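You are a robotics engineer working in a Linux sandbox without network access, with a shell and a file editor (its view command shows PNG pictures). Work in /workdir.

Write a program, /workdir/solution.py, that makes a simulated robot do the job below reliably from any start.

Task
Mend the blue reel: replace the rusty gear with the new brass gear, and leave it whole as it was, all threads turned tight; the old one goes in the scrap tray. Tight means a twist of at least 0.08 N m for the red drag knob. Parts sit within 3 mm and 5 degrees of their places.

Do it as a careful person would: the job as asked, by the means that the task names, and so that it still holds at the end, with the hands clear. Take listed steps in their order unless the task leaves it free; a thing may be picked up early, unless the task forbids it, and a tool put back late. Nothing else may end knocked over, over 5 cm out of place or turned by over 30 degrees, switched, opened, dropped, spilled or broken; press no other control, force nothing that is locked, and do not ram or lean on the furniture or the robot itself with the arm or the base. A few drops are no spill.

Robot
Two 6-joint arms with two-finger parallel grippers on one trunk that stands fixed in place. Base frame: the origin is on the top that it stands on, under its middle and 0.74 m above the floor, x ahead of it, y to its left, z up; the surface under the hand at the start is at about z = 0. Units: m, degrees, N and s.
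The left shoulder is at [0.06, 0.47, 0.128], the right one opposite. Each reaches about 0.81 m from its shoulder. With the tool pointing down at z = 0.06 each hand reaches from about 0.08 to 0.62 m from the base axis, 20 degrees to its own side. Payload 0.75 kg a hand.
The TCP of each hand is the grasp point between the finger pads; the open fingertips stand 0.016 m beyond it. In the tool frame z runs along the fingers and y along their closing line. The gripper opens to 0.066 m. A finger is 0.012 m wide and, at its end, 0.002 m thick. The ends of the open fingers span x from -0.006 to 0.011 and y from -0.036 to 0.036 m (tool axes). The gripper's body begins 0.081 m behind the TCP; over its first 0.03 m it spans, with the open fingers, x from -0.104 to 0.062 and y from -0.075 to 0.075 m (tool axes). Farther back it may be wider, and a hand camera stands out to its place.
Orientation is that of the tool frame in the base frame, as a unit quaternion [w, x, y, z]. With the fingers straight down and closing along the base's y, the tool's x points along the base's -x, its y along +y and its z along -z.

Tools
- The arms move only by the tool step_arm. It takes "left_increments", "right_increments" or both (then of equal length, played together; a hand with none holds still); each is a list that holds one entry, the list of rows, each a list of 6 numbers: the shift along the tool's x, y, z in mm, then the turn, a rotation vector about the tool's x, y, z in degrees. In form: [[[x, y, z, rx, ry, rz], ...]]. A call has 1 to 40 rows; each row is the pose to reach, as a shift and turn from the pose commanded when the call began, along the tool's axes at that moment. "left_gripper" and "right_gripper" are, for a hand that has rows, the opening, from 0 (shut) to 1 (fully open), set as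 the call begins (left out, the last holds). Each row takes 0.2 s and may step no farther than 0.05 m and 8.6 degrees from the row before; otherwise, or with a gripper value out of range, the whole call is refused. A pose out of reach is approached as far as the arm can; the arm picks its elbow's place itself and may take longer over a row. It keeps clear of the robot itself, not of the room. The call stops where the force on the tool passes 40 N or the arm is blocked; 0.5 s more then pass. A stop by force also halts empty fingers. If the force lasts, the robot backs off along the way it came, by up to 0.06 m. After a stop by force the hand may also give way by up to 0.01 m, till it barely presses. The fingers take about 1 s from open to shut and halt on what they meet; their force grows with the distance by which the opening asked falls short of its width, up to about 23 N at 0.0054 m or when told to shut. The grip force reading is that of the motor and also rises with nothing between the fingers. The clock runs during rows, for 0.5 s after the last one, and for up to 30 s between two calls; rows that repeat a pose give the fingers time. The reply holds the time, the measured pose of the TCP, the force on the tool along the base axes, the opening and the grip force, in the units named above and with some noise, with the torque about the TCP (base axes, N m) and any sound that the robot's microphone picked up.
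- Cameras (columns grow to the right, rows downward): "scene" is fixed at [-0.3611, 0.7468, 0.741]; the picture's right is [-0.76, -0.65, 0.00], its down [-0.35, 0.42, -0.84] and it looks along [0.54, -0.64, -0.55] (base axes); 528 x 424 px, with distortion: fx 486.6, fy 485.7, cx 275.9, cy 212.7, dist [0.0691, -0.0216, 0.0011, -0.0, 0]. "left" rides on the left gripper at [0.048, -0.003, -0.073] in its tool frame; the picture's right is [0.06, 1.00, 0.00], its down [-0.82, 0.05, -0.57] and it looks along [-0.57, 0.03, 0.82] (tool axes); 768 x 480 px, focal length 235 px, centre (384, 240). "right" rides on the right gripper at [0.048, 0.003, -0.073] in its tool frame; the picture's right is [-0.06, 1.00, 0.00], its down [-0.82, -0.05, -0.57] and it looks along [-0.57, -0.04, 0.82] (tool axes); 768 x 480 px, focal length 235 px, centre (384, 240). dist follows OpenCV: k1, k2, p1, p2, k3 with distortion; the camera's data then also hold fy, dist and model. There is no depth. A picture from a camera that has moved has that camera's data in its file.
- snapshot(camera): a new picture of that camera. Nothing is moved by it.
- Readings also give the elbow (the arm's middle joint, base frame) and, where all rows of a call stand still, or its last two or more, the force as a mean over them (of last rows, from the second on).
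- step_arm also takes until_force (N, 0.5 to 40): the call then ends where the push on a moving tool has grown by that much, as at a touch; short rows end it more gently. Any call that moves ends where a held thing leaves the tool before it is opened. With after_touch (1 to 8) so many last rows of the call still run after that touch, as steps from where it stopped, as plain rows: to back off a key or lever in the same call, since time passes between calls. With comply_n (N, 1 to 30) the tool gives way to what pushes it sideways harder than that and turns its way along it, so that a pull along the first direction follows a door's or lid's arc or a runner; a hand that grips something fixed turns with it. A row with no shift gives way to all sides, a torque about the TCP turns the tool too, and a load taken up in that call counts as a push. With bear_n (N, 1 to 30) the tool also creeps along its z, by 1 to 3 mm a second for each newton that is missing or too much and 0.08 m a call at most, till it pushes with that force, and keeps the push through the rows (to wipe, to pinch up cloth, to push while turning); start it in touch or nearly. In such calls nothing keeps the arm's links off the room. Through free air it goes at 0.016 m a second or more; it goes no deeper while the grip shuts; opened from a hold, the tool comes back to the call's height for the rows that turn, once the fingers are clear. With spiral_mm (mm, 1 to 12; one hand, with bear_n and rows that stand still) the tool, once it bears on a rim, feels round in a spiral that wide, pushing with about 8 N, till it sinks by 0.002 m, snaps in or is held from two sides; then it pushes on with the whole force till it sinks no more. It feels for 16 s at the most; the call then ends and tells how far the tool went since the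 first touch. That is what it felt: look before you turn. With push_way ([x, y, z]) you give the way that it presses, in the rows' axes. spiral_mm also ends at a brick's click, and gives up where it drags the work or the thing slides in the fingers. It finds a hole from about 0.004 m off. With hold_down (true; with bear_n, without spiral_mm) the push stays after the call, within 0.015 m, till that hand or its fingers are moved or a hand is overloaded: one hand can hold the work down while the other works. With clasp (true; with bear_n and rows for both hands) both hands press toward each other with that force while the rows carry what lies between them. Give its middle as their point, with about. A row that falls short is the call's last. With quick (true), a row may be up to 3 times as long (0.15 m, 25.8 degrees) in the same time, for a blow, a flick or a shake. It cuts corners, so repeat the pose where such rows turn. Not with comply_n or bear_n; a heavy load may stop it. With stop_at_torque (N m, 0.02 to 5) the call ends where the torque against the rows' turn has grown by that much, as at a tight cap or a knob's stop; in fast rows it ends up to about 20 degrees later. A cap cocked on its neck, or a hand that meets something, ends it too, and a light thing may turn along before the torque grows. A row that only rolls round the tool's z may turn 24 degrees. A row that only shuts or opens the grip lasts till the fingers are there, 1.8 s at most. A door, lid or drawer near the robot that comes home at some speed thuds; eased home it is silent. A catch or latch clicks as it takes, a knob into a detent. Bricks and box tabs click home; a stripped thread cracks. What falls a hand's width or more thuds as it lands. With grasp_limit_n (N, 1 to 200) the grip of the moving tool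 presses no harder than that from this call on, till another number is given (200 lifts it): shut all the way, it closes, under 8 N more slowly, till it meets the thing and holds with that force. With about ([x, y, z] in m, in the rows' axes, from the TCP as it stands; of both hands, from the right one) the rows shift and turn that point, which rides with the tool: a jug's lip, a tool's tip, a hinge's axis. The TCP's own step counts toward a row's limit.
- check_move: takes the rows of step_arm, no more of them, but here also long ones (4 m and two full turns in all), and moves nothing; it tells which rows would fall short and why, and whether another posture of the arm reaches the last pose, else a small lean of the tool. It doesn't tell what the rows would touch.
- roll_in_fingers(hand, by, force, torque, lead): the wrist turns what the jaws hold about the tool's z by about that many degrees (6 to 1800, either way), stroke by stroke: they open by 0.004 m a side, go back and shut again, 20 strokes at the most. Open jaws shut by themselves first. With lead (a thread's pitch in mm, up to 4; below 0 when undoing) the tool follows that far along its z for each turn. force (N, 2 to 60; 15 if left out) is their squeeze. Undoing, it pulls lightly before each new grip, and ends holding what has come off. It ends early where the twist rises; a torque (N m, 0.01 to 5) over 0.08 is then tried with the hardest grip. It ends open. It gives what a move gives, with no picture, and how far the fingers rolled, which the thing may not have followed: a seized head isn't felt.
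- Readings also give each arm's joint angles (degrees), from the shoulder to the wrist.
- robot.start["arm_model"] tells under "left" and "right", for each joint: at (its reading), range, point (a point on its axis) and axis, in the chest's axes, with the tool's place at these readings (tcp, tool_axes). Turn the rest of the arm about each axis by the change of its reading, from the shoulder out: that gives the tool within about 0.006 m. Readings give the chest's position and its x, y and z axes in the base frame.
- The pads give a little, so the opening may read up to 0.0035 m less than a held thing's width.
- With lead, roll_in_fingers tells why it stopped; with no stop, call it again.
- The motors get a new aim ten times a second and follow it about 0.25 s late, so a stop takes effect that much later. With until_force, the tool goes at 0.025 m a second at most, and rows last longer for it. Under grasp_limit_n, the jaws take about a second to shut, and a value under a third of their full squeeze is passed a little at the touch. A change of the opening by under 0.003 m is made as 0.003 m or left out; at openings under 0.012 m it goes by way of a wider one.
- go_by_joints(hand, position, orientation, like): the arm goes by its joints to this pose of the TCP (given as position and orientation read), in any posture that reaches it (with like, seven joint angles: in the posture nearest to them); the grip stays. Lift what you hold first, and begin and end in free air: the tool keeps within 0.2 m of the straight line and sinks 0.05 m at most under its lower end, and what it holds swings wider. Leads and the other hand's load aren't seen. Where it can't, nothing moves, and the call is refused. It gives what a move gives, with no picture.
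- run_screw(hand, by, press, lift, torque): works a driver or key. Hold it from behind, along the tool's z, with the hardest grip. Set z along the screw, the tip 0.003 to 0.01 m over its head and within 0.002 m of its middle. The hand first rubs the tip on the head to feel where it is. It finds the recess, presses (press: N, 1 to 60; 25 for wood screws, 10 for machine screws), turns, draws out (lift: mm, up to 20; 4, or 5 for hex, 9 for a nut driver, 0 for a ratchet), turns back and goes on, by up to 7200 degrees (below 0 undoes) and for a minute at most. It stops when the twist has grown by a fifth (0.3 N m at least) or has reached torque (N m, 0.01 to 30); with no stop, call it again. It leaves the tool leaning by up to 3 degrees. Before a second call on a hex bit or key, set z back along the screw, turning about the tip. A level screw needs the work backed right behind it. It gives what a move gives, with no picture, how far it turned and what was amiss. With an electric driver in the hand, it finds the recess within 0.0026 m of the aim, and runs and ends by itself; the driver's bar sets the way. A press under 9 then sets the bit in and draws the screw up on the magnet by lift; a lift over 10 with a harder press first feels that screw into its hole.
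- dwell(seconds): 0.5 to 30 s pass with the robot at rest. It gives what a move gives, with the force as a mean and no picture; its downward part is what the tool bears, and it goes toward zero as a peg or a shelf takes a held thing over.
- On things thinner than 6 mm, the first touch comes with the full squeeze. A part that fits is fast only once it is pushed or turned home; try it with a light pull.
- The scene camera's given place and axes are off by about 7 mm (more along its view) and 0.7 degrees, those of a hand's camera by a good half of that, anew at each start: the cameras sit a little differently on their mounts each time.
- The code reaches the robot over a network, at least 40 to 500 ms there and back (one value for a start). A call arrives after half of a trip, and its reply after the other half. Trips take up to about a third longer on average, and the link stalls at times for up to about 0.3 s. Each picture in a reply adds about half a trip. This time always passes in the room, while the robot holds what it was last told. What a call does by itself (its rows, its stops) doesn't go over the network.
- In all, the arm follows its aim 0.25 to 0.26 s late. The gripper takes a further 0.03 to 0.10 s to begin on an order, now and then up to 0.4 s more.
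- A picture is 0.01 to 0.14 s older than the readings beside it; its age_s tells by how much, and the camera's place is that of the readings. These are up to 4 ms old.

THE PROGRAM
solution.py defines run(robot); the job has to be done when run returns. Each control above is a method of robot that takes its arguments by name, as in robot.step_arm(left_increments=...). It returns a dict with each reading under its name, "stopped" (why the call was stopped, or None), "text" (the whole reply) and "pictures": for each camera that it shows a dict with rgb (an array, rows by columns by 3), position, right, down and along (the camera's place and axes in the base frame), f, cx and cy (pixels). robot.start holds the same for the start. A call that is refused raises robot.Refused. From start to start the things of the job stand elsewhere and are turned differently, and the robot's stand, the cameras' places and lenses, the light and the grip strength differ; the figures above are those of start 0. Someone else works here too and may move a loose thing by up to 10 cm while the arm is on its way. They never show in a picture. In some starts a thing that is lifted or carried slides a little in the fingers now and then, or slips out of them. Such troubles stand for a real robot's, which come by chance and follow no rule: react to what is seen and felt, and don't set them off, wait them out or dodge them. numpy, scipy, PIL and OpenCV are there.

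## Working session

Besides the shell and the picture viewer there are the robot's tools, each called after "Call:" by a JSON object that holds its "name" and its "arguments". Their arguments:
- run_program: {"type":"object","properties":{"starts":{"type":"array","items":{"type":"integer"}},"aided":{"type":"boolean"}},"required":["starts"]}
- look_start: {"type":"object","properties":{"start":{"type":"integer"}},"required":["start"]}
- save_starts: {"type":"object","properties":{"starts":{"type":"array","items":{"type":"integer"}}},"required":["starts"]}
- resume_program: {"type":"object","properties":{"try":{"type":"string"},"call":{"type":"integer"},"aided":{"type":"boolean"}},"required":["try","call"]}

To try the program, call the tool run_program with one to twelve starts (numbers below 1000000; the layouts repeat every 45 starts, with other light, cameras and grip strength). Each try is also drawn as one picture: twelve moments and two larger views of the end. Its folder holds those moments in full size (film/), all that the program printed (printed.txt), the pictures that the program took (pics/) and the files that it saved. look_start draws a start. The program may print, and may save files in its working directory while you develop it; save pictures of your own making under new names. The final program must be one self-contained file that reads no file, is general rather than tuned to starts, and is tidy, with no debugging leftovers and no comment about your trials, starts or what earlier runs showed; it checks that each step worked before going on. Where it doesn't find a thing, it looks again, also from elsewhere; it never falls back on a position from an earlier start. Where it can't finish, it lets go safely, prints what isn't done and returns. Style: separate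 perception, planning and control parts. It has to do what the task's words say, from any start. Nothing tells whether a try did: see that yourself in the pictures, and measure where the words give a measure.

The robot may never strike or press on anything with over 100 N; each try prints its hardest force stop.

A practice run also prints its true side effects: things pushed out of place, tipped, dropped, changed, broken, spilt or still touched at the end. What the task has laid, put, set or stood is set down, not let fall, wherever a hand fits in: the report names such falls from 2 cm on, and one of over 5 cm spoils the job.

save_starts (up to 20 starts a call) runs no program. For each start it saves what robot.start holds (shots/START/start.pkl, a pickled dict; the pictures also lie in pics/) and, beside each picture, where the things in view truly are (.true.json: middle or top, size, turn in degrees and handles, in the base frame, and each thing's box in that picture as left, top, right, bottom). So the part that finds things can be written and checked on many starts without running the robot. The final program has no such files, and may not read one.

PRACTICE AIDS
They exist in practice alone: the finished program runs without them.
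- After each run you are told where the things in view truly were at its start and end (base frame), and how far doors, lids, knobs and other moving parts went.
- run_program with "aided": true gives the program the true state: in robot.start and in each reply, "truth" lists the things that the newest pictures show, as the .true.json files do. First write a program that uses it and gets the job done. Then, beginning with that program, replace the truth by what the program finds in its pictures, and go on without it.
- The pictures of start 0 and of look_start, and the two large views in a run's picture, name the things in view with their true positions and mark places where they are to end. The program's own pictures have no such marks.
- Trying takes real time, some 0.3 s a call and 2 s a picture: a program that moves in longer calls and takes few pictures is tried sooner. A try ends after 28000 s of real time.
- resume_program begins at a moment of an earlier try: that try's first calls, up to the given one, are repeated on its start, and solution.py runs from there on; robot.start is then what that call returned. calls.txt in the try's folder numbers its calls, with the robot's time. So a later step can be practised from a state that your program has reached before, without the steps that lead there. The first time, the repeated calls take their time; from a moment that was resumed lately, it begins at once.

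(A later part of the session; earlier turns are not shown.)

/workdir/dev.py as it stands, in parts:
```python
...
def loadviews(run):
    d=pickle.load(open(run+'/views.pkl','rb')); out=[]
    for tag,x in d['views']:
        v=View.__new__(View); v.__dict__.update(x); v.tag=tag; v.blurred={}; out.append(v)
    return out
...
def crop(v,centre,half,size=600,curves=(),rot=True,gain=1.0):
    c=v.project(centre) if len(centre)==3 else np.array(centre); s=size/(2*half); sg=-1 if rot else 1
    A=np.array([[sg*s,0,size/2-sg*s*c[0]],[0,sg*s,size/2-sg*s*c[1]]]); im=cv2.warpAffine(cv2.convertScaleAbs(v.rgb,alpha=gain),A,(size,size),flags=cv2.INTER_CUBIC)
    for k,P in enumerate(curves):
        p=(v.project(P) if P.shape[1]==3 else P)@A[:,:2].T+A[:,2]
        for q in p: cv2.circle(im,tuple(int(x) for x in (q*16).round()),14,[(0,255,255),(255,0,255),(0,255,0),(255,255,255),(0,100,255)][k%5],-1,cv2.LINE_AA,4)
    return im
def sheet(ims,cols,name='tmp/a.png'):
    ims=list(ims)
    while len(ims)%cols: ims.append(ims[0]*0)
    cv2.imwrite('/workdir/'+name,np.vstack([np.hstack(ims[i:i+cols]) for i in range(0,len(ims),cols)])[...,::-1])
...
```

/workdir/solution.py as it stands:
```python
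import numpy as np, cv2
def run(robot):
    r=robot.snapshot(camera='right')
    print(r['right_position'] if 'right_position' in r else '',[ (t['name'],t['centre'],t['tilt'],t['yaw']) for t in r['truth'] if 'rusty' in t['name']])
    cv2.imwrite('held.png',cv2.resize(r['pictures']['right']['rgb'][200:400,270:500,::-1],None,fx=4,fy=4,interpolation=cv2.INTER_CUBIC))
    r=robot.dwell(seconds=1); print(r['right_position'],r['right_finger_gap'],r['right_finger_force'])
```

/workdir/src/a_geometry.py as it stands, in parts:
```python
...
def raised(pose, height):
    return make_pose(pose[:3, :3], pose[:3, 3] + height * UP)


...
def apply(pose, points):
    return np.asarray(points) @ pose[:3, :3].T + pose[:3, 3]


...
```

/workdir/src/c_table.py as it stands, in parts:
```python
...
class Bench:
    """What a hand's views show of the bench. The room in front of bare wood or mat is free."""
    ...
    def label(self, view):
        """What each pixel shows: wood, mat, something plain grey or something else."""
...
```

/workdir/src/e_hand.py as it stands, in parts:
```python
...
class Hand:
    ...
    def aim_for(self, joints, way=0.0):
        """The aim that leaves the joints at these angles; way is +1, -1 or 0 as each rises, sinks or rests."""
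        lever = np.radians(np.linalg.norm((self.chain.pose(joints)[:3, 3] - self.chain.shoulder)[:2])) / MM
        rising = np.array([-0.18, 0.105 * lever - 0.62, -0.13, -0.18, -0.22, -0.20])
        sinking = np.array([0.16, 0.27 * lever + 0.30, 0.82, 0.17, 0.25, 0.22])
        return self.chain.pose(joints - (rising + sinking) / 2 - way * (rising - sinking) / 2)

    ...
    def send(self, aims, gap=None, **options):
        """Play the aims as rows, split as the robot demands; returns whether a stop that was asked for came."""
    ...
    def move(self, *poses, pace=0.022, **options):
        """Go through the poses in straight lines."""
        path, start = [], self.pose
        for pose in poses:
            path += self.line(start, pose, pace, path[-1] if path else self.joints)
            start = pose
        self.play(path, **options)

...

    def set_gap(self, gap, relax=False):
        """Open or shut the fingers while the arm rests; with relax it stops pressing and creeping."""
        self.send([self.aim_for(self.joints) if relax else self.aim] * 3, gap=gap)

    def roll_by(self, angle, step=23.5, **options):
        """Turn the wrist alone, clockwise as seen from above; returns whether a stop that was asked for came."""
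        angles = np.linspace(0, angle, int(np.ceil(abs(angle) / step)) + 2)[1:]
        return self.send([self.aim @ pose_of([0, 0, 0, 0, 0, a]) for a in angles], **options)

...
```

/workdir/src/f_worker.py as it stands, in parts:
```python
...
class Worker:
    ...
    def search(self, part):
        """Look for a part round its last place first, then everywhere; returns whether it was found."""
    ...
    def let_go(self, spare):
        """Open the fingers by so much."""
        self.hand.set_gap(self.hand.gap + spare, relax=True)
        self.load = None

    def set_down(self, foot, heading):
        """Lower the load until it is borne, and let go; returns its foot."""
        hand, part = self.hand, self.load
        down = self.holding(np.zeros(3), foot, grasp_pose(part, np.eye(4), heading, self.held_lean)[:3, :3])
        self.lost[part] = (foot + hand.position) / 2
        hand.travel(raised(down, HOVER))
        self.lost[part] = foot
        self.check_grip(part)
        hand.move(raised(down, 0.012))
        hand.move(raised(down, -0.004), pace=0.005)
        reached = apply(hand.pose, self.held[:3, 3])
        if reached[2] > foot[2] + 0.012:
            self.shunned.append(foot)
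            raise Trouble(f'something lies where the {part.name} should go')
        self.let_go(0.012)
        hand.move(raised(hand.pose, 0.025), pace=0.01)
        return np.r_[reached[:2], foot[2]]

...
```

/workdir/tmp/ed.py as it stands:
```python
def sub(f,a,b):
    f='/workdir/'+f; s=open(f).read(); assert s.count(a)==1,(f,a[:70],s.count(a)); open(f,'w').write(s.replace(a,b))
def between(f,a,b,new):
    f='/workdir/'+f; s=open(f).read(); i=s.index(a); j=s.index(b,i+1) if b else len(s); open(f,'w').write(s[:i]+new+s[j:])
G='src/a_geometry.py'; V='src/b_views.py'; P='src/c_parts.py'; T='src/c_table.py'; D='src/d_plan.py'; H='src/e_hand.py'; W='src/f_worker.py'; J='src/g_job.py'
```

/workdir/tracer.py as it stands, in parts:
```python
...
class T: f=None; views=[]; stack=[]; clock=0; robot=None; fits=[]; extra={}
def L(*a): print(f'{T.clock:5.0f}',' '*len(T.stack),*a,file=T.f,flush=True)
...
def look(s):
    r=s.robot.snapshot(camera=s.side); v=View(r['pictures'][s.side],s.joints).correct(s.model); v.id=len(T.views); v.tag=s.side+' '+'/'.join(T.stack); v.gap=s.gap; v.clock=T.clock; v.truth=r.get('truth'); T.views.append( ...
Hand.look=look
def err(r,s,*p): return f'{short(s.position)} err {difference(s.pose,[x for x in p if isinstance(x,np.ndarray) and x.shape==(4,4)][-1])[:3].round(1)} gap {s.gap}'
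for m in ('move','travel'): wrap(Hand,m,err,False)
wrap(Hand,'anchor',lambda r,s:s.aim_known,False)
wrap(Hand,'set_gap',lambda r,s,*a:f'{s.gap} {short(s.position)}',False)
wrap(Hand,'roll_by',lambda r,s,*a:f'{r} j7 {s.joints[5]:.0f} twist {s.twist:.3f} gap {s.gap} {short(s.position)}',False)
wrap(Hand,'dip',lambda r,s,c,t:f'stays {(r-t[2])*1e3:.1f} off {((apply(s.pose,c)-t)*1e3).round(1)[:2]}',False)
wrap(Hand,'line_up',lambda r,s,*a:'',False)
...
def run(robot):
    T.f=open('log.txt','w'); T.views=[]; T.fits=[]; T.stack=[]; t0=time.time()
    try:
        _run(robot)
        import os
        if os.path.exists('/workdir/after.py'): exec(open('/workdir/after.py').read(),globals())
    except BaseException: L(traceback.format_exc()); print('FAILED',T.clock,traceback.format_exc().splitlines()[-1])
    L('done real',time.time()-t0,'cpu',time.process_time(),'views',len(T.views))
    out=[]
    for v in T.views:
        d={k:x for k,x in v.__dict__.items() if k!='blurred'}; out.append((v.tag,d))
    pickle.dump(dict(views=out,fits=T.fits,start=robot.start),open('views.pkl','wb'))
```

```bash
cd /workdir && echo "exec(open('/workdir/tracer.py').read())" > solution.py && python3 - <<'EOF'
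exec(open('/workdir/tmp/ed.py').read())
between(H,"    def set_gap","    def roll_by",'''    def relax(self):
        """Stop pressing and creeping."""
        self.send([self.aim_for(self.joints)] * 2)

    def set_gap(self, gap, relax=False):
        """Open or shut the fingers while the arm rests."""
        self.send([self.aim_for(self.joints) if relax else self.aim] * 3, gap=gap)

''')
sub(W,'''        self.hand.set_gap(self.hand.gap + spare, relax=True)
''','''        self.hand.relax()
        self.hand.set_gap(self.hand.gap + spare)
''')
sub(W,"hand.move(raised(down, -0.004), pace=0.005)","hand.move(down, pace=0.005)")
sub('tracer.py',"v.truth=r.get('truth'); T.views.append(v); return v",'''v.truth=r.get('truth'); T.views.append(v)
def look(s,look=look):
    look(s); v=T.views[-1]
    for t in v.truth or []:
        if any(n in t['name'] for n in ('gear','spool','knob','tray','blue reel')) and 'bulk' not in t['name']:
            x=np.r_[np.array(t['centre'])*1e3,t['tilt']]
            if np.abs(x-T.extra.get(t['name'],x+9)).max()>3: L('TRUE',t['name'],x); T.extra[t['name']]=x
    return v''')
sub('tracer.py',"T.fits=[]; T.stack=[];","T.fits=[]; T.stack=[]; T.extra={};")
EOF
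cat > tmp/lg <<'EOF'
#!/bin/bash
grep -v -E "< (line_up|anchor)" /workdir/runs/$1/log.txt | cut -c1-${W:-150} | awk '!(/roll_by/ && /gap 0.06/)' | grep -v "fit_outlines.*0\.0[0-9]*)$"
EOF
chmod +x tmp/lg; python3 tmp/names.py
```

```text
undefined set()
unused {None, '__init__', 'run', '_'}
attrs? set()
long [] 1586
```

Call:
{"name": "run_program", "arguments": {"starts": [46,47,52,89,56,48,50,51,53,54,57,59], "aided": true}}

```text
start 46: the program ran to its end; ended at 782 s after 424 calls; force stops 0; side effects: none; picture: runs/025_start46/film.png
truly, at the start (base frame, m): brass gear middle [0.336, 0.062, 0.006], turned -104.0 degrees; gold spool middle [0.155, -0.05, 0.133], turned -90.0 degrees; red drag knob middle [0.155, -0.05, 0.169], turned -90.0 degrees; surf scrap top [0.113, -0.286, 0.004], turned -115.0 degrees; leaflet middle [0.431, -0.247, 0.133], turned -79.0 degrees; scrap tray middle [0.113, -0.286, 0.011], turned -115.0 degrees; blue reel middle [0.169, -0.029, 0.091], turned -90.0 degrees
truly, at the end (base frame, m): brass gear middle [0.155, -0.05, 0.116], turned -113.0 degrees; gold spool middle [0.155, -0.05, 0.133], turned -121.0 degrees; red drag knob middle [0.137, 0.22, 0.014], turned 106.0 degrees; rusty gear middle [0.115, -0.283, 0.01], turned -77.0 degrees; surf scrap top [0.113, -0.286, 0.004], turned -115.0 degrees; leaflet middle [0.431, -0.247, 0.133], turned -79.0 degrees; scrap tray middle [0.113, -0.286, 0.011], turned -115.0 degrees; service mat middle [0.099, 0.191, 0.002], turned -98.0 degrees; blue reel middle [0.169, -0.029, 0.091], turned -91.0 degrees; reel cradle middle [0.155, -0.05, 0.02], turned -90.0 degrees
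Trouble: the right arm was stopped: stopped in row 6 (right hand): the held thing left the tool; the commanded pose is now the measured one.
Trouble: the fingers do not hold the drag knob.
Trouble: the fingers do not hold the drag knob.
Trouble: the fingers do not hold the drag knob.
Trouble: the fingers do not hold the drag knob.
Trouble: the fingers do not hold the drag knob.
Trouble: the fingers do not hold the drag knob.
Trouble: the fingers do not hold the drag knob.
Trouble: the fingers do not hold the drag knob.
Not done: turn the drag knob tight.

start 47: the program ran to its end; ended at 776 s after 391 calls; force stops 0; side effects: none; picture: runs/025_start47/film.png
truly, at the start (base frame, m): brass gear middle [0.167, 0.251, 0.01], turned -164.0 degrees; gold spool middle [0.155, -0.05, 0.133], turned -90.0 degrees; red drag knob middle [0.155, -0.05, 0.169], turned -90.0 degrees; surf scrap top [0.146, -0.258, 0.004], turned -72.0 degrees; leaflet middle [0.464, -0.196, 0.133], turned -101.0 degrees; blue reel middle [0.169, -0.029, 0.091], turned -90.0 degrees; scrap tray middle [0.146, -0.258, 0.011], turned -72.0 degrees; reel cradle middle [0.155, -0.05, 0.02], turned -90.0 degrees
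truly, at the end (base frame, m): brass gear middle [0.155, -0.05, 0.116], turned -164.0 degrees; gold spool middle [0.155, -0.05, 0.133], turned -92.0 degrees; red drag knob middle [0.155, -0.05, 0.169], turned -38.0 degrees; rusty gear middle [0.148, -0.256, 0.01], turned -102.0 degrees; surf scrap top [0.146, -0.258, 0.004], turned -72.0 degrees; scrap tray middle [0.146, -0.258, 0.011], turned -72.0 degrees; service mat middle [0.101, 0.206, 0.002], turned -81.0 degrees; leaflet middle [0.464, -0.196, 0.133], turned -101.0 degrees; blue reel middle [0.169, -0.03, 0.091], turned -91.0 degrees; reel cradle middle [0.155, -0.05, 0.02], turned -90.0 degrees
The reel is mended.

start 52: the program did not end by itself; ended at 411 s after 194 calls; force stops 0; side effects: surf gear is still touched; picture: runs/025_start52/film.png
truly, at the start (base frame, m): brass gear middle [0.189, 0.265, 0.01], turned -115.0 degrees; gold spool middle [0.155, -0.05, 0.133], turned -90.0 degrees; red drag knob middle [0.155, -0.05, 0.169], turned -90.0 degrees; surf scrap top [0.135, -0.241, 0.004], turned -125.0 degrees; leaflet middle [0.416, -0.211, 0.133], turned -76.0 degrees; blue reel middle [0.169, -0.029, 0.091], turned -90.0 degrees; scrap tray middle [0.135, -0.241, 0.011], turned -125.0 degrees; reel cradle middle [0.155, -0.05, 0.02], turned -90.0 degrees
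truly, at the end (base frame, m): brass gear middle [0.156, -0.05, 0.185], turned -138.0 degrees; spool bearing middle [0.256, -0.468, 0.004], turned 164.0 degrees; gold spool middle [0.255, -0.251, 0.026], turned -151.0 degrees; red drag knob middle [0.231, -0.324, 0.01], turned -12.0 degrees; rusty gear middle [0.137, -0.239, 0.01], turned -175.0 degrees; surf scrap top [0.135, -0.241, 0.004], turned -125.0 degrees; blue reel middle [0.168, -0.029, 0.091], turned -89.0 degrees; reel cradle middle [0.155, -0.05, 0.02], turned -90.0 degrees; scrap tray middle [0.135, -0.241, 0.011], turned -125.0 degrees; leaflet middle [0.416, -0.211, 0.133], turned -76.0 degrees; service mat middle [0.1, 0.213, 0.002], turned -110.0 degrees

start 89: the program ran to its end; ended at 876 s after 432 calls; force stops 0; side effects: none; picture: runs/025_start89/film.png
truly, at the start (base frame, m): brass gear middle [0.246, 0.261, 0.006], turned 157.0 degrees; gold spool middle [0.155, 0.0, 0.133], turned -90.0 degrees; red drag knob middle [0.155, 0.0, 0.169], turned -90.0 degrees; surf scrap top [0.161, -0.214, 0.004], turned -65.0 degrees; leaflet middle [0.439, -0.141, 0.133], turned -101.0 degrees; blue reel middle [0.169, 0.021, 0.091], turned -90.0 degrees; reel cradle middle [0.155, 0.0, 0.02], turned -90.0 degrees; scrap tray middle [0.161, -0.214, 0.011], turned -65.0 degrees; service mat middle [0.131, 0.266, 0.002], turned -91.0 degrees
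truly, at the end (base frame, m): brass gear middle [0.155, 0.0, 0.116], turned 124.0 degrees; spool bearing middle [0.156, 0.0, 0.125], turned -91.0 degrees; gold spool middle [0.155, 0.0, 0.133], turned -92.0 degrees; red drag knob middle [0.155, 0.0, 0.169], turned 22.0 degrees; rusty gear middle [0.16, -0.213, 0.01], turned -164.0 degrees; surf scrap top [0.161, -0.214, 0.004], turned -65.0 degrees; service mat middle [0.131, 0.266, 0.002], turned -91.0 degrees; scrap tray middle [0.161, -0.214, 0.011], turned -65.0 degrees; leaflet middle [0.439, -0.141, 0.133], turned -101.0 degrees; blue reel middle [0.169, 0.02, 0.091], turned -91.0 degrees
Trouble: the fingers do not hold the drag knob.
The reel is mended.

start 56: the program did not end by itself; ended at 758 s after 371 calls; force stops 0; side effects: surf cradle was pushed out of place; picture: runs/025_start56/film.png
truly, at the start (base frame, m): brass gear middle [0.313, 0.043, 0.006], turned -142.0 degrees; gold spool middle [0.155, -0.05, 0.133], turned -90.0 degrees; red drag knob middle [0.155, -0.05, 0.169], turned -90.0 degrees; surf scrap top [0.12, -0.241, 0.004], turned -63.0 degrees; leaflet middle [0.408, -0.216, 0.133], turned -102.0 degrees; white bulk line middle [0.68, -0.505, 0.038], turned -85.0 degrees; scrap tray middle [0.12, -0.241, 0.011], turned -63.0 degrees; green bulk line middle [0.67, -0.62, 0.038], turned -110.0 degrees
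truly, at the end (base frame, m): brass gear middle [0.195, -0.002, 0.116], turned 152.0 degrees; spool bearing middle [0.29, -0.267, 0.008], turned 43.0 degrees; gold spool middle [0.269, -0.143, 0.026], turned -94.0 degrees; red drag knob middle [0.242, -0.215, 0.01], turned 51.0 degrees; rusty gear middle [0.119, -0.239, 0.01], turned -90.0 degrees; surf scrap top [0.12, -0.241, 0.004], turned -63.0 degrees; blue reel middle [0.207, 0.019, 0.091], turned -88.0 degrees; reel cradle middle [0.195, -0.003, 0.02], turned -88.0 degrees; scrap tray middle [0.12, -0.241, 0.011], turned -63.0 degrees; service mat middle [0.104, 0.205, 0.002], turned -78.0 degrees; leaflet middle [0.408, -0.216, 0.133], turned -102.0 degrees
Trouble: the fingers do not hold the bearing.
Trouble: the right arm was stopped: stopped in row 1 (right hand): the held thing left the tool; the commanded pose is now the measured one.
Trouble: the bearing is not where it was.
Trouble: the bearing is not where it was.
Trouble: the bearing is not where it was.
Trouble: the bearing is not where it was.
Trouble: the bearing is not where it was.

start 48: the program ran to its end; ended at 870 s after 421 calls; force stops 0; side effects: none; picture: runs/025_start48/film.png
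truly, at the start (base frame, m): brass gear middle [0.229, 0.393, 0.006], turned -67.0 degrees; gold spool middle [0.155, 0.0, 0.133], turned -90.0 degrees; red drag knob middle [0.155, 0.0, 0.169], turned -90.0 degrees; surf scrap top [0.139, -0.204, 0.004], turned -96.0 degrees; leaflet middle [0.428, -0.164, 0.133], turned -75.0 degrees; blue reel middle [0.169, 0.021, 0.091], turned -90.0 degrees; reel cradle middle [0.155, 0.0, 0.02], turned -90.0 degrees; scrap tray middle [0.139, -0.204, 0.011], turned -96.0 degrees; service mat middle [0.121, 0.233, 0.002], turned -92.0 degrees
truly, at the end (base frame, m): brass gear middle [0.154, 0.0, 0.116], turned -123.0 degrees; spool bearing middle [0.155, 0.0, 0.125], turned -90.0 degrees; gold spool middle [0.154, 0.0, 0.133], turned -90.0 degrees; red drag knob middle [0.155, 0.0, 0.169], turned -42.0 degrees; rusty gear middle [0.142, -0.199, 0.01], turned 105.0 degrees; surf scrap top [0.139, -0.204, 0.004], turned -96.0 degrees; service mat middle [0.121, 0.233, 0.002], turned -92.0 degrees; scrap tray middle [0.139, -0.204, 0.011], turned -96.0 degrees; leaflet middle [0.428, -0.164, 0.133], turned -75.0 degrees; blue reel middle [0.169, 0.02, 0.091], turned -91.0 degrees
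Trouble: the right arm was stopped: stopped in row 3 (right hand): the held thing left the tool; the commanded pose is now the measured one.
The reel is mended.

start 50: the program ran to its end; ended at 923 s after 415 calls; force stops 0; side effects: none; picture: runs/025_start50/film.png
truly, at the start (base frame, m): brass gear middle [0.159, 0.289, 0.009], turned 79.0 degrees; gold spool middle [0.155, -0.05, 0.133], turned -90.0 degrees; red drag knob middle [0.155, -0.05, 0.169], turned -90.0 degrees; surf scrap top [0.086, -0.231, 0.004], turned -113.0 degrees; leaflet middle [0.452, -0.238, 0.133], turned -104.0 degrees; blue reel middle [0.169, -0.029, 0.091], turned -90.0 degrees; reel cradle middle [0.155, -0.05, 0.02], turned -90.0 degrees; scrap tray middle [0.086, -0.231, 0.011], turned -113.0 degrees
truly, at the end (base frame, m): brass gear middle [0.155, -0.05, 0.116], turned -135.0 degrees; gold spool middle [0.155, -0.05, 0.133], turned -91.0 degrees; red drag knob middle [0.155, -0.05, 0.169], turned -40.0 degrees; rusty gear middle [0.087, -0.227, 0.01], turned -57.0 degrees; surf scrap top [0.086, -0.231, 0.004], turned -113.0 degrees; leaflet middle [0.452, -0.238, 0.133], turned -104.0 degrees; scrap tray middle [0.086, -0.231, 0.011], turned -113.0 degrees; service mat middle [0.122, 0.187, 0.002], turned -94.0 degrees; blue reel middle [0.169, -0.03, 0.091], turned -91.0 degrees; reel cradle middle [0.155, -0.05, 0.02], turned -90.0 degrees
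Trouble: the right arm was stopped: stopped in row 7 (right hand): the held thing left the tool; the commanded pose is now the measured one.
The reel is mended.

start 51: the program ran to its end; ended at 1051 s after 443 calls; force stops 0; side effects: none; picture: runs/025_start51/film.png
truly, at the start (base frame, m): brass gear middle [0.104, 0.147, 0.01], turned -48.0 degrees; gold spool middle [0.155, -0.05, 0.133], turned -90.0 degrees; red drag knob middle [0.155, -0.05, 0.169], turned -90.0 degrees; surf scrap top [0.095, -0.22, 0.004], turned -88.0 degrees; leaflet middle [0.451, -0.176, 0.133], turned -99.0 degrees; blue reel middle [0.169, -0.029, 0.091], turned -90.0 degrees; scrap tray middle [0.095, -0.22, 0.011], turned -88.0 degrees; reel cradle middle [0.155, -0.05, 0.02], turned -90.0 degrees; service mat middle [0.125, 0.227, 0.002], turned -108.0 degrees
truly, at the end (base frame, m): brass gear middle [0.154, -0.05, 0.116], turned -126.0 degrees; gold spool middle [0.154, -0.05, 0.133], turned -92.0 degrees; red drag knob middle [0.155, -0.05, 0.169], turned -3.0 degrees; rusty gear middle [0.098, -0.213, 0.01], turned 177.0 degrees; surf scrap top [0.095, -0.22, 0.004], turned -88.0 degrees; service mat middle [0.125, 0.227, 0.002], turned -108.0 degrees; scrap tray middle [0.095, -0.22, 0.011], turned -88.0 degrees; leaflet middle [0.451, -0.176, 0.133], turned -99.0 degrees; blue reel middle [0.169, -0.029, 0.091], turned -91.0 degrees; reel cradle middle [0.155, -0.05, 0.02], turned -90.0 degrees
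Trouble: the fingers do not hold the bearing.
The reel is mended.

start 53: the program ran to its end; ended at 1101 s after 500 calls; force stops 0; side effects: none; picture: runs/025_start53/film.png
truly, at the start (base frame, m): brass gear middle [0.156, 0.133, 0.01], turned -112.0 degrees; gold spool middle [0.155, -0.05, 0.133], turned -90.0 degrees; red drag knob middle [0.155, -0.05, 0.169], turned -90.0 degrees; surf scrap top [0.131, -0.288, 0.004], turned -123.0 degrees; leaflet middle [0.424, -0.201, 0.133], turned -100.0 degrees; scrap tray middle [0.131, -0.288, 0.011], turned -123.0 degrees; blue reel middle [0.169, -0.029, 0.091], turned -90.0 degrees; reel cradle middle [0.155, -0.05, 0.02], turned -90.0 degrees
truly, at the end (base frame, m): brass gear middle [0.155, -0.05, 0.116], turned 178.0 degrees; gold spool middle [0.155, -0.05, 0.133], turned -91.0 degrees; red drag knob middle [0.155, -0.05, 0.169], turned 19.0 degrees; rusty gear middle [0.133, -0.283, 0.01], turned -99.0 degrees; surf scrap top [0.131, -0.288, 0.004], turned -123.0 degrees; scrap tray middle [0.131, -0.288, 0.011], turned -123.0 degrees; leaflet middle [0.424, -0.201, 0.133], turned -100.0 degrees; service mat middle [0.098, 0.187, 0.002], turned -88.0 degrees; blue reel middle [0.169, -0.03, 0.091], turned -91.0 degrees; reel cradle middle [0.155, -0.05, 0.02], turned -90.0 degrees
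Trouble: the scrap tray is not to be seen.
Trouble: the scrap tray is not to be seen.
Trouble: the scrap tray is not to be seen.
Trouble: the scrap tray is not to be seen.
The reel is mended.

start 54: the program ran to its end; ended at 890 s after 398 calls; force stops 0; side effects: none; picture: runs/025_start54/film.png
truly, at the start (base frame, m): brass gear middle [0.081, 0.301, 0.01], turned -82.0 degrees; gold spool middle [0.155, -0.05, 0.133], turned -90.0 degrees; red drag knob middle [0.155, -0.05, 0.169], turned -90.0 degrees; leaflet middle [0.447, -0.225, 0.133], turned -89.0 degrees; blue reel middle [0.169, -0.029, 0.091], turned -90.0 degrees; scrap tray middle [0.132, -0.284, 0.011], turned -82.0 degrees; reel cradle middle [0.155, -0.05, 0.02], turned -90.0 degrees
truly, at the end (base frame, m): brass gear middle [0.155, -0.05, 0.116], turned -91.0 degrees; spool bearing middle [0.155, -0.05, 0.125], turned -91.0 degrees; gold spool middle [0.155, -0.05, 0.133], turned -91.0 degrees; red drag knob middle [0.155, -0.05, 0.169], turned -38.0 degrees; rusty gear middle [0.133, -0.281, 0.01], turned -99.0 degrees; surf scrap top [0.132, -0.284, 0.004], turned -82.0 degrees; scrap tray middle [0.132, -0.284, 0.011], turned -82.0 degrees; leaflet middle [0.447, -0.225, 0.133], turned -89.0 degrees; service mat middle [0.12, 0.207, 0.002], turned -88.0 degrees; blue reel middle [0.169, -0.03, 0.091], turned -91.0 degrees; reel cradle middle [0.155, -0.05, 0.02], turned -90.0 degrees
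The reel is mended.

start 57: the program did not end by itself; ended at 426 s after 193 calls; force stops 0; side effects: surf gear is still touched; picture: runs/025_start57/film.png
truly, at the start (base frame, m): brass gear middle [0.196, 0.314, 0.008], turned -126.0 degrees; gold spool middle [0.155, -0.05, 0.133], turned -90.0 degrees; red drag knob middle [0.155, -0.05, 0.169], turned -90.0 degrees; surf scrap top [0.145, -0.269, 0.004], turned -113.0 degrees; leaflet middle [0.457, -0.191, 0.133], turned -88.0 degrees; blue reel middle [0.169, -0.029, 0.091], turned -90.0 degrees; reel cradle middle [0.155, -0.05, 0.02], turned -90.0 degrees; scrap tray middle [0.145, -0.269, 0.011], turned -113.0 degrees; service mat middle [0.151, 0.215, 0.002], turned -97.0 degrees
truly, at the end (base frame, m): brass gear middle [0.273, 0.338, 0.006], turned 158.0 degrees; spool bearing middle [0.239, -0.364, 0.004], turned -139.0 degrees; gold spool middle [0.276, -0.282, 0.026], turned -123.0 degrees; red drag knob middle [0.252, -0.184, 0.01], turned -8.0 degrees; rusty gear middle [0.15, -0.265, 0.01], turned -103.0 degrees; surf scrap top [0.145, -0.269, 0.004], turned -113.0 degrees; service mat middle [0.151, 0.215, 0.002], turned -97.0 degrees; scrap tray middle [0.145, -0.269, 0.011], turned -113.0 degrees; leaflet middle [0.457, -0.191, 0.133], turned -88.0 degrees; blue reel middle [0.168, -0.029, 0.091], turned -89.0 degrees; reel cradle middle [0.155, -0.05, 0.02], turned -90.0 degrees

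start 59: the program ran to its end; ended at 1009 s after 434 calls; force stops 0; side effects: none; picture: runs/025_start59/film.png
truly, at the start (base frame, m): brass gear middle [0.048, 0.184, 0.01], turned -50.0 degrees; gold spool middle [0.155, -0.05, 0.133], turned -90.0 degrees; red drag knob middle [0.155, -0.05, 0.169], turned -90.0 degrees; surf scrap top [0.086, -0.267, 0.004], turned -126.0 degrees; leaflet middle [0.447, -0.179, 0.133], turned -74.0 degrees; scrap tray middle [0.086, -0.267, 0.011], turned -126.0 degrees; blue reel middle [0.169, -0.029, 0.091], turned -90.0 degrees; reel cradle middle [0.155, -0.05, 0.02], turned -90.0 degrees
truly, at the end (base frame, m): brass gear middle [0.048, 0.184, 0.01], turned -50.0 degrees; spool bearing middle [0.301, -0.245, 0.004], turned -64.0 degrees; gold spool middle [0.202, -0.33, 0.026], turned -124.0 degrees; red drag knob middle [0.229, -0.211, 0.01], turned -10.0 degrees; rusty gear middle [0.332, -0.486, 0.006], turned -168.0 degrees; surf scrap top [0.086, -0.267, 0.004], turned -126.0 degrees; scrap tray middle [0.086, -0.267, 0.011], turned -126.0 degrees; service mat middle [0.109, 0.192, 0.002], turned -109.0 degrees; blue reel middle [0.169, -0.03, 0.091], turned -90.0 degrees; reel cradle middle [0.155, -0.05, 0.02], turned -90.0 degrees
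Trouble: the scrap tray is not to be seen.
Trouble: the scrap tray is not to be seen.
Trouble: the scrap tray is not to be seen.
Trouble: the scrap tray is not to be seen.
Trouble: the scrap tray is not to be seen.
Trouble: the scrap tray is not to be seen.
Trouble: the scrap tray is not to be seen.
Trouble: the scrap tray is not to be seen.
Trouble: the scrap tray is not to be seen.
Not done: put the rusty gear in the scrap tray; put the reel together with the brass gear; turn the drag knob tight.
```

```bash
cd /workdir; for s in 52 56 57; do echo "== $s"; tail -n 3 runs/025_start$s/log.txt | cut -c1-160; tail -n 1 runs/025_start$s/calls.txt; ls -l --time-style=full-iso runs/025_start$s/log.txt | cut -c24-70; done; for s in 46 47 89 48 50 51 53 54 59; do tail -n 1 runs/025_start$s/log.txt; done; dmesg 2>/dev/null | tail -8 | cut -c1-200
```

```text
== 52
  397    < see_held held [ 5.6 -0.8 17.7] t158.0
  407    < move [169.  -42.6 198.7] err [ 0.7  0.5 -0.9] gap 0.0231
  409    < dip stays 4.5 off [ 1.  -0.4]
194 410.9 s step_arm
t 15929 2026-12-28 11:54:48.693289220 +0000 run
== 56
  753   < travel [137.2 -42.3 262.4] err [ 0.6  0.1 -0.1] gap 0.0658
  755   < roll_by False j7 45 twist 0.020 gap 0.0658 [137.  -42.4 263.2]
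  757   < roll_by False j7 1 twist -0.029 gap 0.0658 [137.1 -42.1 263.1]
371 757.8 s snapshot
t 30120 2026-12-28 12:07:53.097322305 +0000 run
== 57
  414    < travel [271.  338.5  77.2] err [-0.4 -0.  -1.2] gap 0.0232
  415    < move [270.9 339.1  30.6] err [-0.5  0.5  0.2] gap 0.0232
  418    < move [272.3 338.2  19.1] err [ 0.9 -0.3  0.7] gap 0.0232
193 425.9 s step_arm
t 15829 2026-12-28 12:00:09.945302770 +0000 run
  782  done real 1935.15713596344 cpu 72.113336592 views 93
  776  done real 2124.060856103897 cpu 70.50747031 views 78
  876  done real 2274.1170978546143 cpu 80.122559107 views 90
  870  done real 2234.4530086517334 cpu 76.505327549 views 87
  923  done real 2322.847792863846 cpu 80.216209766 views 84
 1051  done real 2528.8721368312836 cpu 73.009814178 views 87
 1101  done real 2573.8419280052185 cpu 87.767369296 views 113
  890  done real 2261.8578712940216 cpu 81.328472987 views 81
 1008  done real 2405.1070804595947 cpu 93.265590132 views 108
```

```bash
cd /workdir && for s in 46 89 56 48 50 51; do echo "== $s"; W=130 tmp/lg 025_start$s | grep -v "fit_outlines\|see_reel\|see_held" | awk '{a[NR]=$0} /left the tool|do not hold/ && !/!! (take|put|set|thread|unscrew|run|grip.*xx)/{if(!(NR in done) && NR>last+6 && n<2){idx[++n]=NR; last=NR}} END{for(k=1;k<=n;k++){for(i=idx[k]-5;i<=idx[k];i++)print a[i]; c=0; for(i=idx[k]+1;i<idx[k]+25;i++) if(a[i]~/TRUE|SOUND/ && c++<4)print a[i]; print "--"}}'; done
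```

```text
== 46
  532    < travel [150.1 -47.4 209.8] err [0.3 0.4 0.6] gap 0.0362
  532     TRUE red drag knob [155. -49. 197.   0.]
  534    < move [144.4 -46.7 199.1] err [-0.9  0.3 -0.1] gap 0.0362
  535    < dip stays 6.8 off [-0.7  1.3]
  537    < move [149.5 -48.4 199.7] err [-0.1  0.2  0.2] gap 0.0362
  542     STOP stopped in row 6 (right hand): the held thing left the tool; the commanded pose is now the measured one
  549   TRUE red drag knob [154. -57. 177.  30.]
  584    TRUE red drag knob [137. 220.  14. 180.]
--
== 89
  568    < move [  59.5 -265.4   79.5] err [-0.7 -0.3  1.1] gap 0.0659
  570   < move [  60.3 -266.9   48.2] err [-0.2 -1.6 -0.2] gap 0.0559
  570   > grip . drag knob [  60.8 -266.7    2.4] 105 0 0.0022
  572    < move [  60.8 -265.7   18.2] err [ 0.3 -0.4 -0.2] gap 0.0559
  573    < set_gap 0.0 [  60.8 -265.9   17.9]
  573   !! grip the fingers do not hold the drag knob
  583   TRUE red drag knob [  47. -332.   10.    0.]
--
== 56
  291   > set_down . [ 215.9 -302.     0.6] 75
  298    < travel [ 215.7 -301.5   77.9] err [-0.4 -0.1 -0. ] gap 0.0048
  298   !! set_down the fingers do not hold the bearing
  298  !! put_aside the fingers do not hold the bearing
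  298  > recover .
  299   STOP stopped in row 1 (right hand): the held thing left the tool; the commanded pose is now the measured one
  311   TRUE spool bearing [ 290. -267.    8.   90.]
  323    TRUE rusty gear [ 127. -214.  228.    5.]
--
== 48
  462   < move [ 228.6 -375.7   54.2] err [-0.1 -0.6  0.5] gap 0.0348
  462   > grip . bearing [ 227.4 -375.9    6.2] 30 0 0.0022
  463    < move [ 229.  -375.4   23.9] err [ 0.2 -0.2  0.2] gap 0.0348
  464    < set_gap 0.0155 [ 228.2 -376.3   23.5]
  464   < grip held [ 0.3  0.7 17.3] t179.5
  466    STOP stopped in row 3 (right hand): the held thing left the tool; the commanded pose is now the measured one
  478   TRUE spool bearing [ 231. -374.    4.    0.]
--
== 50
  329  > take_from_shaft . rusty gear
  329   > grip . rusty gear [155.4 -48.2 112.6] 77.31 0 0.0016
  333    < move [156.4 -46.9 132.2] err [ 0.7 -0.2  1.1] gap 0.0416
  334    < set_gap 0.0227 [156.3 -46.8 131.8]
  334   < grip held [ 1.5  0.6 19.2] t179.9
  337    STOP stopped in row 7 (right hand): the held thing left the tool; the commanded pose is now the measured one
  360    TRUE rusty gear [  87. -202.  225.    5.]
--
== 51
  533    < move [ 215.5 -288.3   82.8] err [-1.3  0.7  0.2] gap 0.066
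  536   < move [ 214.2 -289.    53.7] err [-1.2  1.1  1.1] gap 0.035
  536   > grip . bearing [ 214.3 -291.2    5.1] 45 0 0.0022
  538    < move [ 214.8 -289.7   23.1] err [-0.6  0.5  0.5] gap 0.035
  540    < set_gap 0.0 [ 214.5 -289.7   22.6]
  540   !! grip the fingers do not hold the bearing
--
```

```bash
cd /workdir && W=140 tmp/lg 025_start56 | awk '$1>=286 && $1<=299'; echo ...; W=140 tmp/lg 025_start56 | awk '$1>=480' | grep -v "fit_outlines.*t0.0 -> .*0\.[01]\|see_reel\|> spot\|> recover\|set_gap\|!! take\|travel" | head -60
```

```text
  287    < move [135.6 -41.7 136.2] err [-0.8 -0.6  0.1] gap 0.0349
  289    < set_gap 0.0156 [136.2 -41.9 136. ]
  289   < grip held [ 0.6  0.  17.4] t179.8
  291   < move [136.3 -42.1 203.9] err [ 0.  -0.2  0.9] gap 0.0156
  291  > put_aside .
  291   < choose_place ([ 215.9 -302.     0.6], 75) room 22
  291   > set_down . [ 215.9 -302.     0.6] 75
  298    < travel [ 215.7 -301.5   77.9] err [-0.4 -0.1 -0. ] gap 0.0048
  298   !! set_down the fingers do not hold the bearing
  298  !! put_aside the fingers do not hold the bearing
  298  > recover .
  299   STOP stopped in row 1 (right hand): the held thing left the tool; the commanded pose is now the measured one
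  299  !! recover the right arm was stopped: stopped in row 1 (right hand): the held thing left the tool; the commanded pose is now the meas
  299  > recover .
...
  494   < read_reel count 1 tip [136.9 -42.6 167.6] axis [136.7 -42.8 167.6] lift 0.0
  494  > search . bearing
  510    < search_outlines views [60, 61, 62] from [  87.9 -300.     0.6] -> ([  41.9 -206.     0.6], 0.3382)
  510  > take_from_bench . bearing
  510   < choose_grasp ([  43.3 -206.5   18.1] t180.0, 0) spin 112 room 2
  510   > examine . bearing . [  43.3 -206.5   18.1] t180.0 .
  529    < move [  81.9 -187.3   93.5] err [1.1 0.1 0.5] gap 0.0658
  532    < move [  43.2 -206.6   79. ] err [-0.1 -0.1  1. ] gap 0.0658
  532   !! examine the bearing is not where it was
  550   < read_reel count 1 tip [136.7 -42.5 167.6] axis [136.3 -43.  167.6] lift 0.0
  550  > search . bearing
  567    < search_outlines views [69, 70, 71] from [  41.9 -206.     0.6] -> ([ 119.9 -166.     0.6], 0.3679)
  567  > take_from_bench . bearing
  567   < choose_grasp ([ 119.1 -167.3   18.1] t180.0, 0) spin -159 room -3
  567   > examine . bearing . [ 119.1 -167.3   18.1] t180.0 .
  580    < move [ 159.9 -156.8   93.5] err [-0.   0.4  0.5] gap 0.0658
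  582    < move [ 119.  -167.6   78.5] err [-0.2 -0.3  0.5] gap 0.0658
  582   !! examine the bearing is not where it was
  600   < read_reel count 1 tip [136.8 -42.4 167.6] axis [136.6 -42.8 167.6] lift 0.0
  600  > search . bearing
  617    < search_outlines views [78, 79, 80] from [ 119.9 -166.     0.6] -> ([ 169.9 -266.     0.6], 0.2997)
  617  > take_from_bench . bearing
  617   < choose_grasp ([ 168.5 -265.4   18.1] t180.0, 0) spin -95 room 4
  617   > examine . bearing . [ 168.5 -265.4   18.1] t180.0 .
  632    < move [ 183.7 -225.    93.7] err [-0.8  1.5  0.7] gap 0.0658
  635    < move [ 168.6 -265.    78.4] err [0.1 0.4 0.3] gap 0.0658
  635   !! examine the bearing is not where it was
  649   < read_reel count 1 tip [136.6 -42.5 167.6] axis [136.5 -43.  167.6] lift 0.0
  649  > search . bearing
  666    < search_outlines views [87, 88, 89] from [ 169.9 -266.     0.6] -> ([ 105.9 -172.     0.6], 0.2763)
  694     < search_outlines views [90, 91, 92, 93, 94, 95] from [ 200.  -180.     0.6] -> ([114.  -36.    0.6], 0.3019)
  694  > take_from_bench . bearing
  694   < choose_grasp ([113.4 -34.6  18.1] t180.0, 0) spin -31 room -18
  694   > examine . bearing . [113.4 -34.6  18.1] t180.0 .
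  715    < move [113.8   2.8  99.5] err [-14.   -2.    6.5] gap 0.0638
  715    TRUE brass gear [197.   2. 116.   3.]
  715    TRUE blue reel [209.  21.  91.   3.]
  717    < move [111.7 -31.7  82.9] err [-1.6  3.   4.8] gap 0.0658
  717    TRUE brass gear [195.  -6. 116.   2.]
  717    TRUE blue reel [208.  16.  92.   2.]
  717   !! examine the bearing is not where it was
  726   TRUE brass gear [195.  -2. 116.   0.]
  730   < read_reel None
  739   < read_reel None
  748   < read_reel None
```

```bash
cd /workdir && for s in 53 59; do W=140 tmp/lg 025_start$s | grep "find_tray (\|TRUE scrap" | head -9; done; grep -h "find_tray (" runs/025_start*/log.txt | awk '{print $NF}' | tr -d ')' | sort -n | awk '{printf "%s ",$1}'; python3 - <<'EOF'
exec(open('/workdir/dev.py').read())
ims=[]
for s in (53,59):
    run=f'runs/025_start{s}'; A=loadviews(run); V=[v for v in A if v.tag.startswith('right survey')]
    B=Bench(V,np.zeros((0,3))); print(B.neutral)
    F=[v for v in A if 'find_tray' in v.tag][:1]
    for v in F:
        ims+= [v.rgb, np.array([[0,0,0],[150,90,40],[0,160,60],[200,200,200],[255,0,255]],np.uint8)[B.label(v)]]
sheet(ims,2)
EOF
```

```text
    6   TRUE scrap tray [ 131. -288.   11.    0.]
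  331    < find_tray ([ 130.  -287.     8.9], 0.7056)
  335    < find_tray ([ 345.  -339.     8.9], 0.702)
  338    < find_tray ([ 368.  -250.     8.9], 0.3967)
  343    < find_tray ([ 349.  -356.     8.9], 0.362)
  351    < find_tray ([ 142.  -308.     8.9], 0.4551)
  355    < find_tray ([ 131.  -283.     8.9], 0.7457)
  421    < find_tray ([ 130.  -287.     8.9], 0.7056)
  436    < find_tray ([ 345.  -339.     8.9], 0.7041)
    7   TRUE scrap tray [  86. -267.   11.    0.]
  337    < find_tray ([ 679.  -500.     5.4], 0.7276)
  345    < find_tray ([ 810.  -426.     5.4], 0.1576)
  347    < find_tray ([ 807.  -432.     5.4], 0.16)
  353    < find_tray ([ 677.  -502.     5.4], 0.2971)
  361    < find_tray ([ 791.  -436.     5.4], 0.3073)
  365    < find_tray ([ 770.  -778.     5.4], 0.1593)
  446    < find_tray ([ 679.  -500.     5.4], 0.7276)
  452    < find_tray ([ 780.  -705.     5.4], 0.1584)
0.1568 0.1572 0.1576 0.1577 0.1579 0.1583 0.1583 0.1584 0.1588 0.1588 0.1592 0.1593 0.1594 0.1599 0.16 0.16 0.1601 0.1602 0.1603 0.1609 0.161 0.1611 0.1612 0.1623 0.1626 0.1637 0.166 0.246 0.2476 0.2521 0.253 0.2568 0.2776 0.2872 0.2903 0.2971 0.3046 0.306 0.3063 0.3071 0.3073 0.3073 0.3081 0.3143 0.3145 0.362 0.3646 0.3664 0.3681 0.3967 0.3994 0.4011 0.4014 0.4015 0.4026 0.4073 0.4345 0.4358 0.438 0.4551 0.6242 0.6261 0.6442 0.6673 0.6825 0.6918 0.6919 0.6931 0.696 0.6967 0.6968 0.698 0.702 0.702 0.7041 0.7056 0.7056 0.7056 0.7056 0.7056 0.7072 0.7156 0.7276 0.7276 0.7276 0.7276 0.7276 0.7276 0.7276 0.7276 0.7276 0.7302 0.7348 0.7354 0.7435 0.7457 0.7596 0.762 0.7654 0.7654 [0.0086 0.0056]
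[0.0051 0.0317]
```

View /workdir/tmp/a.png

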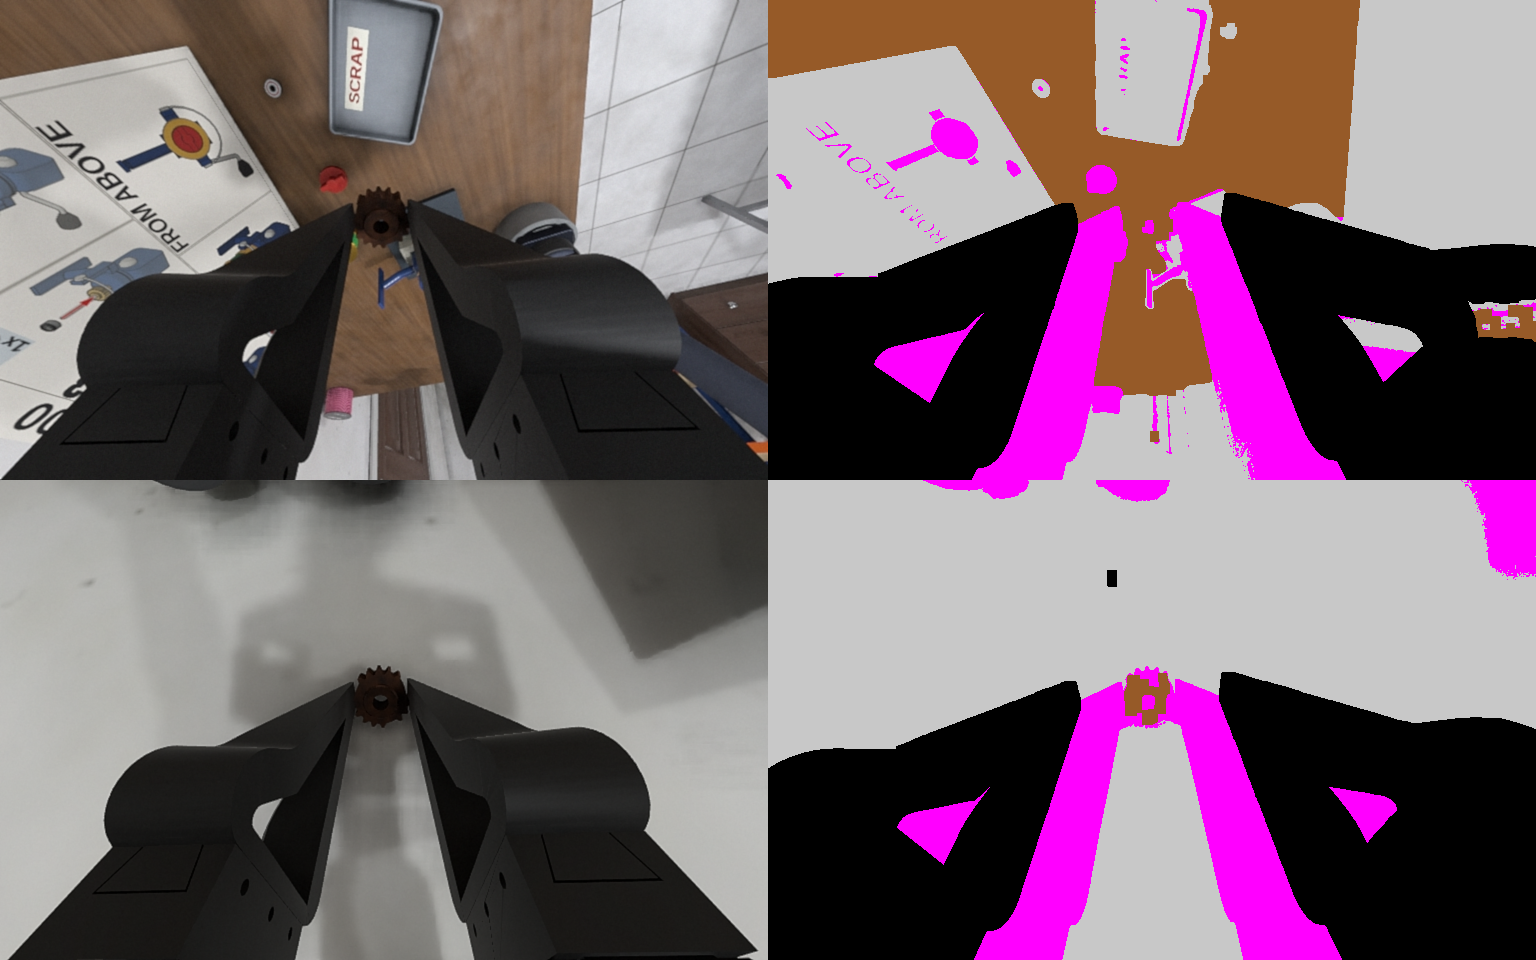

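```bash
cd /workdir && cat > tmp/ins.py <<'EOF'
import re,sys,glob
for f in sorted(sum([glob.glob(f'/workdir/runs/{p}*/log.txt') for p in sys.argv[1:]],[])):
    out=[]; cur=None
    for l in open(f):
        if '> grip .' in l: name=l.split('grip . ')[1].split(' [')[0].split()[-1]
        m=re.search(r'< (grip|see_held) held \[(.*?)\]',l)
        if m:
            v=[float(x) for x in m.group(2).split()]
            if m.group(1)=='grip': g=v; t0=int(l.split()[0])
            else: cur=[f'{name[:4]} d({v[0]-g[0]:.1f},{v[1]-g[1]:.1f})']; out.append(cur)
        m=re.search(r'dip stays (\S+)',l)
        if m and cur: cur.append(m.group(1))
        if cur and ('slide_home' in l or 'leave_reel' in l or '!!' in l): cur.append(f'{int(l.split()[0])-t0}s'+('!' if '!!' in l else '')); cur=None
    print(f.split('/')[-2],' | '.join(' '.join(c) for c in out))
EOF
python3 tmp/ins.py 022 025
```

```text
022_start46 
022_start47 
022_start49 gear d(1.6,-0.7) 5.4 1.3 15s | bear d(0.3,-0.8) 4.4 0.8 20s | spoo d(-0.7,-0.2) 3.4 0.8 20s | knob d(-0.8,-0.8) 2.6 1.9 22s
022_start52 
022_start55 
022_start56 
022_start58 gear d(0.7,-1.6) 6.5 0.5 15s | bear d(1.6,1.0) 7.1 0.2 22s | spoo d(1.2,0.5) 7.4 0.3 26s | knob d(0.6,0.2) 7.0 2.0 21s
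022_start89 
025_start46 gear d(0.7,-0.2) 5.1 -0.9 12s | bear d(-0.2,1.1) 5.9 1.5 27s | spoo d(0.8,1.2) 6.4 0.8 20s | knob d(-0.2,0.0) 6.8 17s!
025_start47 gear d(0.8,-1.6) 5.2 0.2 21s | bear d(2.0,-0.8) 6.0 6.6 6.2 0.9 29s | spoo d(0.9,-0.5) 6.9 0.1 21s | knob d(0.8,0.3) 6.1 2.3 16s
025_start48 gear d(1.2,-1.1) 4.7 -1.7 16s | bear d(0.3,-0.3) 5.0 0.0 20s | spoo d(3.1,0.3) 9.3 6.5 6.6 -0.1 38s | knob d(0.3,-0.3) 9.3 2.3 23s
025_start50 gear d(1.4,-0.2) 6.4 -0.2 26s | bear d(0.1,0.2) 3.9 -0.9 15s | spoo d(0.4,0.2) 3.8 1.2 17s | knob d(0.0,-0.8) 4.3 2.1 22s
025_start51 gear d(0.4,-1.3) 5.1 -0.3 25s | bear d(0.1,2.3) 5.2 -0.1 24s | spoo d(4.4,0.4) 9.9 6.6 6.2 -0.5 92s | knob d(0.7,1.1) 8.8 2.3 30s
025_start52 gear d(1.2,-0.2) 4.5
025_start53 gear d(2.2,1.8) 5.5 1.8 25s | bear d(1.1,1.0) 7.4 -0.9 16s | spoo d(1.9,0.4) 7.6 1.2 15s | knob d(0.7,0.3) 7.8 2.2 17s
025_start54 gear d(0.5,-0.7) 5.9 0.8 16s | bear d(1.6,0.3) 6.8 0.9 22s | spoo d(2.1,0.8) 7.3 0.7 21s | knob d(0.3,-0.5) 7.9 2.0 22s
025_start56 gear d(1.3,0.9) 4.6 0.2 21s
025_start57 
025_start59 
025_start89 gear d(0.7,1.2) 4.4 -0.6 15s | bear d(0.8,-1.0) 4.7 1.2 22s | spoo d(4.6,0.2) 10.3 6.8 6.6 -2.3 35s | knob d(-0.6,-0.6) 4.4 2.1 51s
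```

```bash
cd /workdir && python3 - <<'EOF'
exec(open('/workdir/dev.py').read())
A=loadviews('runs/025_start46'); ims=[]
def nm(v,n): return [t for t in v.truth if n in t['name']]
for v in A:
    if 540<v.clock<590 and nm(v,'knob'): print(v.id,v.clock,v.tag,nm(v,'knob')[0]['centre'],nm(v,'knob')[0]['tilt'])
K=[v for v in A if 540<v.clock<556][:3]
for v in K: ims.append(crop(v,np.array([.149,-.05,.172]),75,400))
v=[v for v in A if 'see_held' in v.tag][-1]; ims.append(crop(v,apply(v.tool,[0,0,.012]),60,400))
for name,c in (('knob',None),):
    S=[v for v in A if v.tag.startswith('left survey')][-4:]
    for v in S: ims.append(crop(v,np.array([.16,-.045,.165]),55,400))
E=[v for v in A if 'examine:drag' in v.tag][:1]+[v for v in A if 'examine:spool' in v.tag][:1]+[v for v in A if 'examine:bearing' in v.tag][:1]+[v for v in A if 'examine:brass' in v.tag][:1]
d=pickle.load(open('runs/025_start46/views.pkl','rb'))
for v in E:
    r=[f for f in d['fits'] if v.id in f[1]][0][3][0]
    ims.append(crop(v,r[:3,3]+[0,0,.02 if 'spool' in v.tag else .006],65 if 'spool' in v.tag else 38,400))
print({t['name']:t['size'] for v in A for t in v.truth if any(n in t['name'] for n in ('gear','spool','knob','cradle','reel'))})
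sheet(ims,4)
EOF
```

```text
69 549.4 right see_reel [0.154, -0.057, 0.177] 30
70 551.5 right see_reel [0.154, -0.057, 0.177] 30
71 553.1 right see_reel [0.154, -0.057, 0.177] 30
72 584.3 right run_knob_down/see_reel [0.137, 0.22, 0.014] 180
73 586.4 right run_knob_down/see_reel [0.137, 0.22, 0.014] 180
74 588.0 right run_knob_down/see_reel [0.137, 0.22, 0.014] 180
{'brass gear': [0.024, 0.024, 0.011], 'gold spool': [0.057, 0.057, 0.052], 'red drag knob': [0.038, 0.038, 0.019], 'blue reel': [0.133, 0.151, 0.158], 'reel cradle': [0.15, 0.13, 0.04], 'spool bearing': [0.017, 0.017, 0.008], 'rusty gear': [0.024, 0.024, 0.011]}
```

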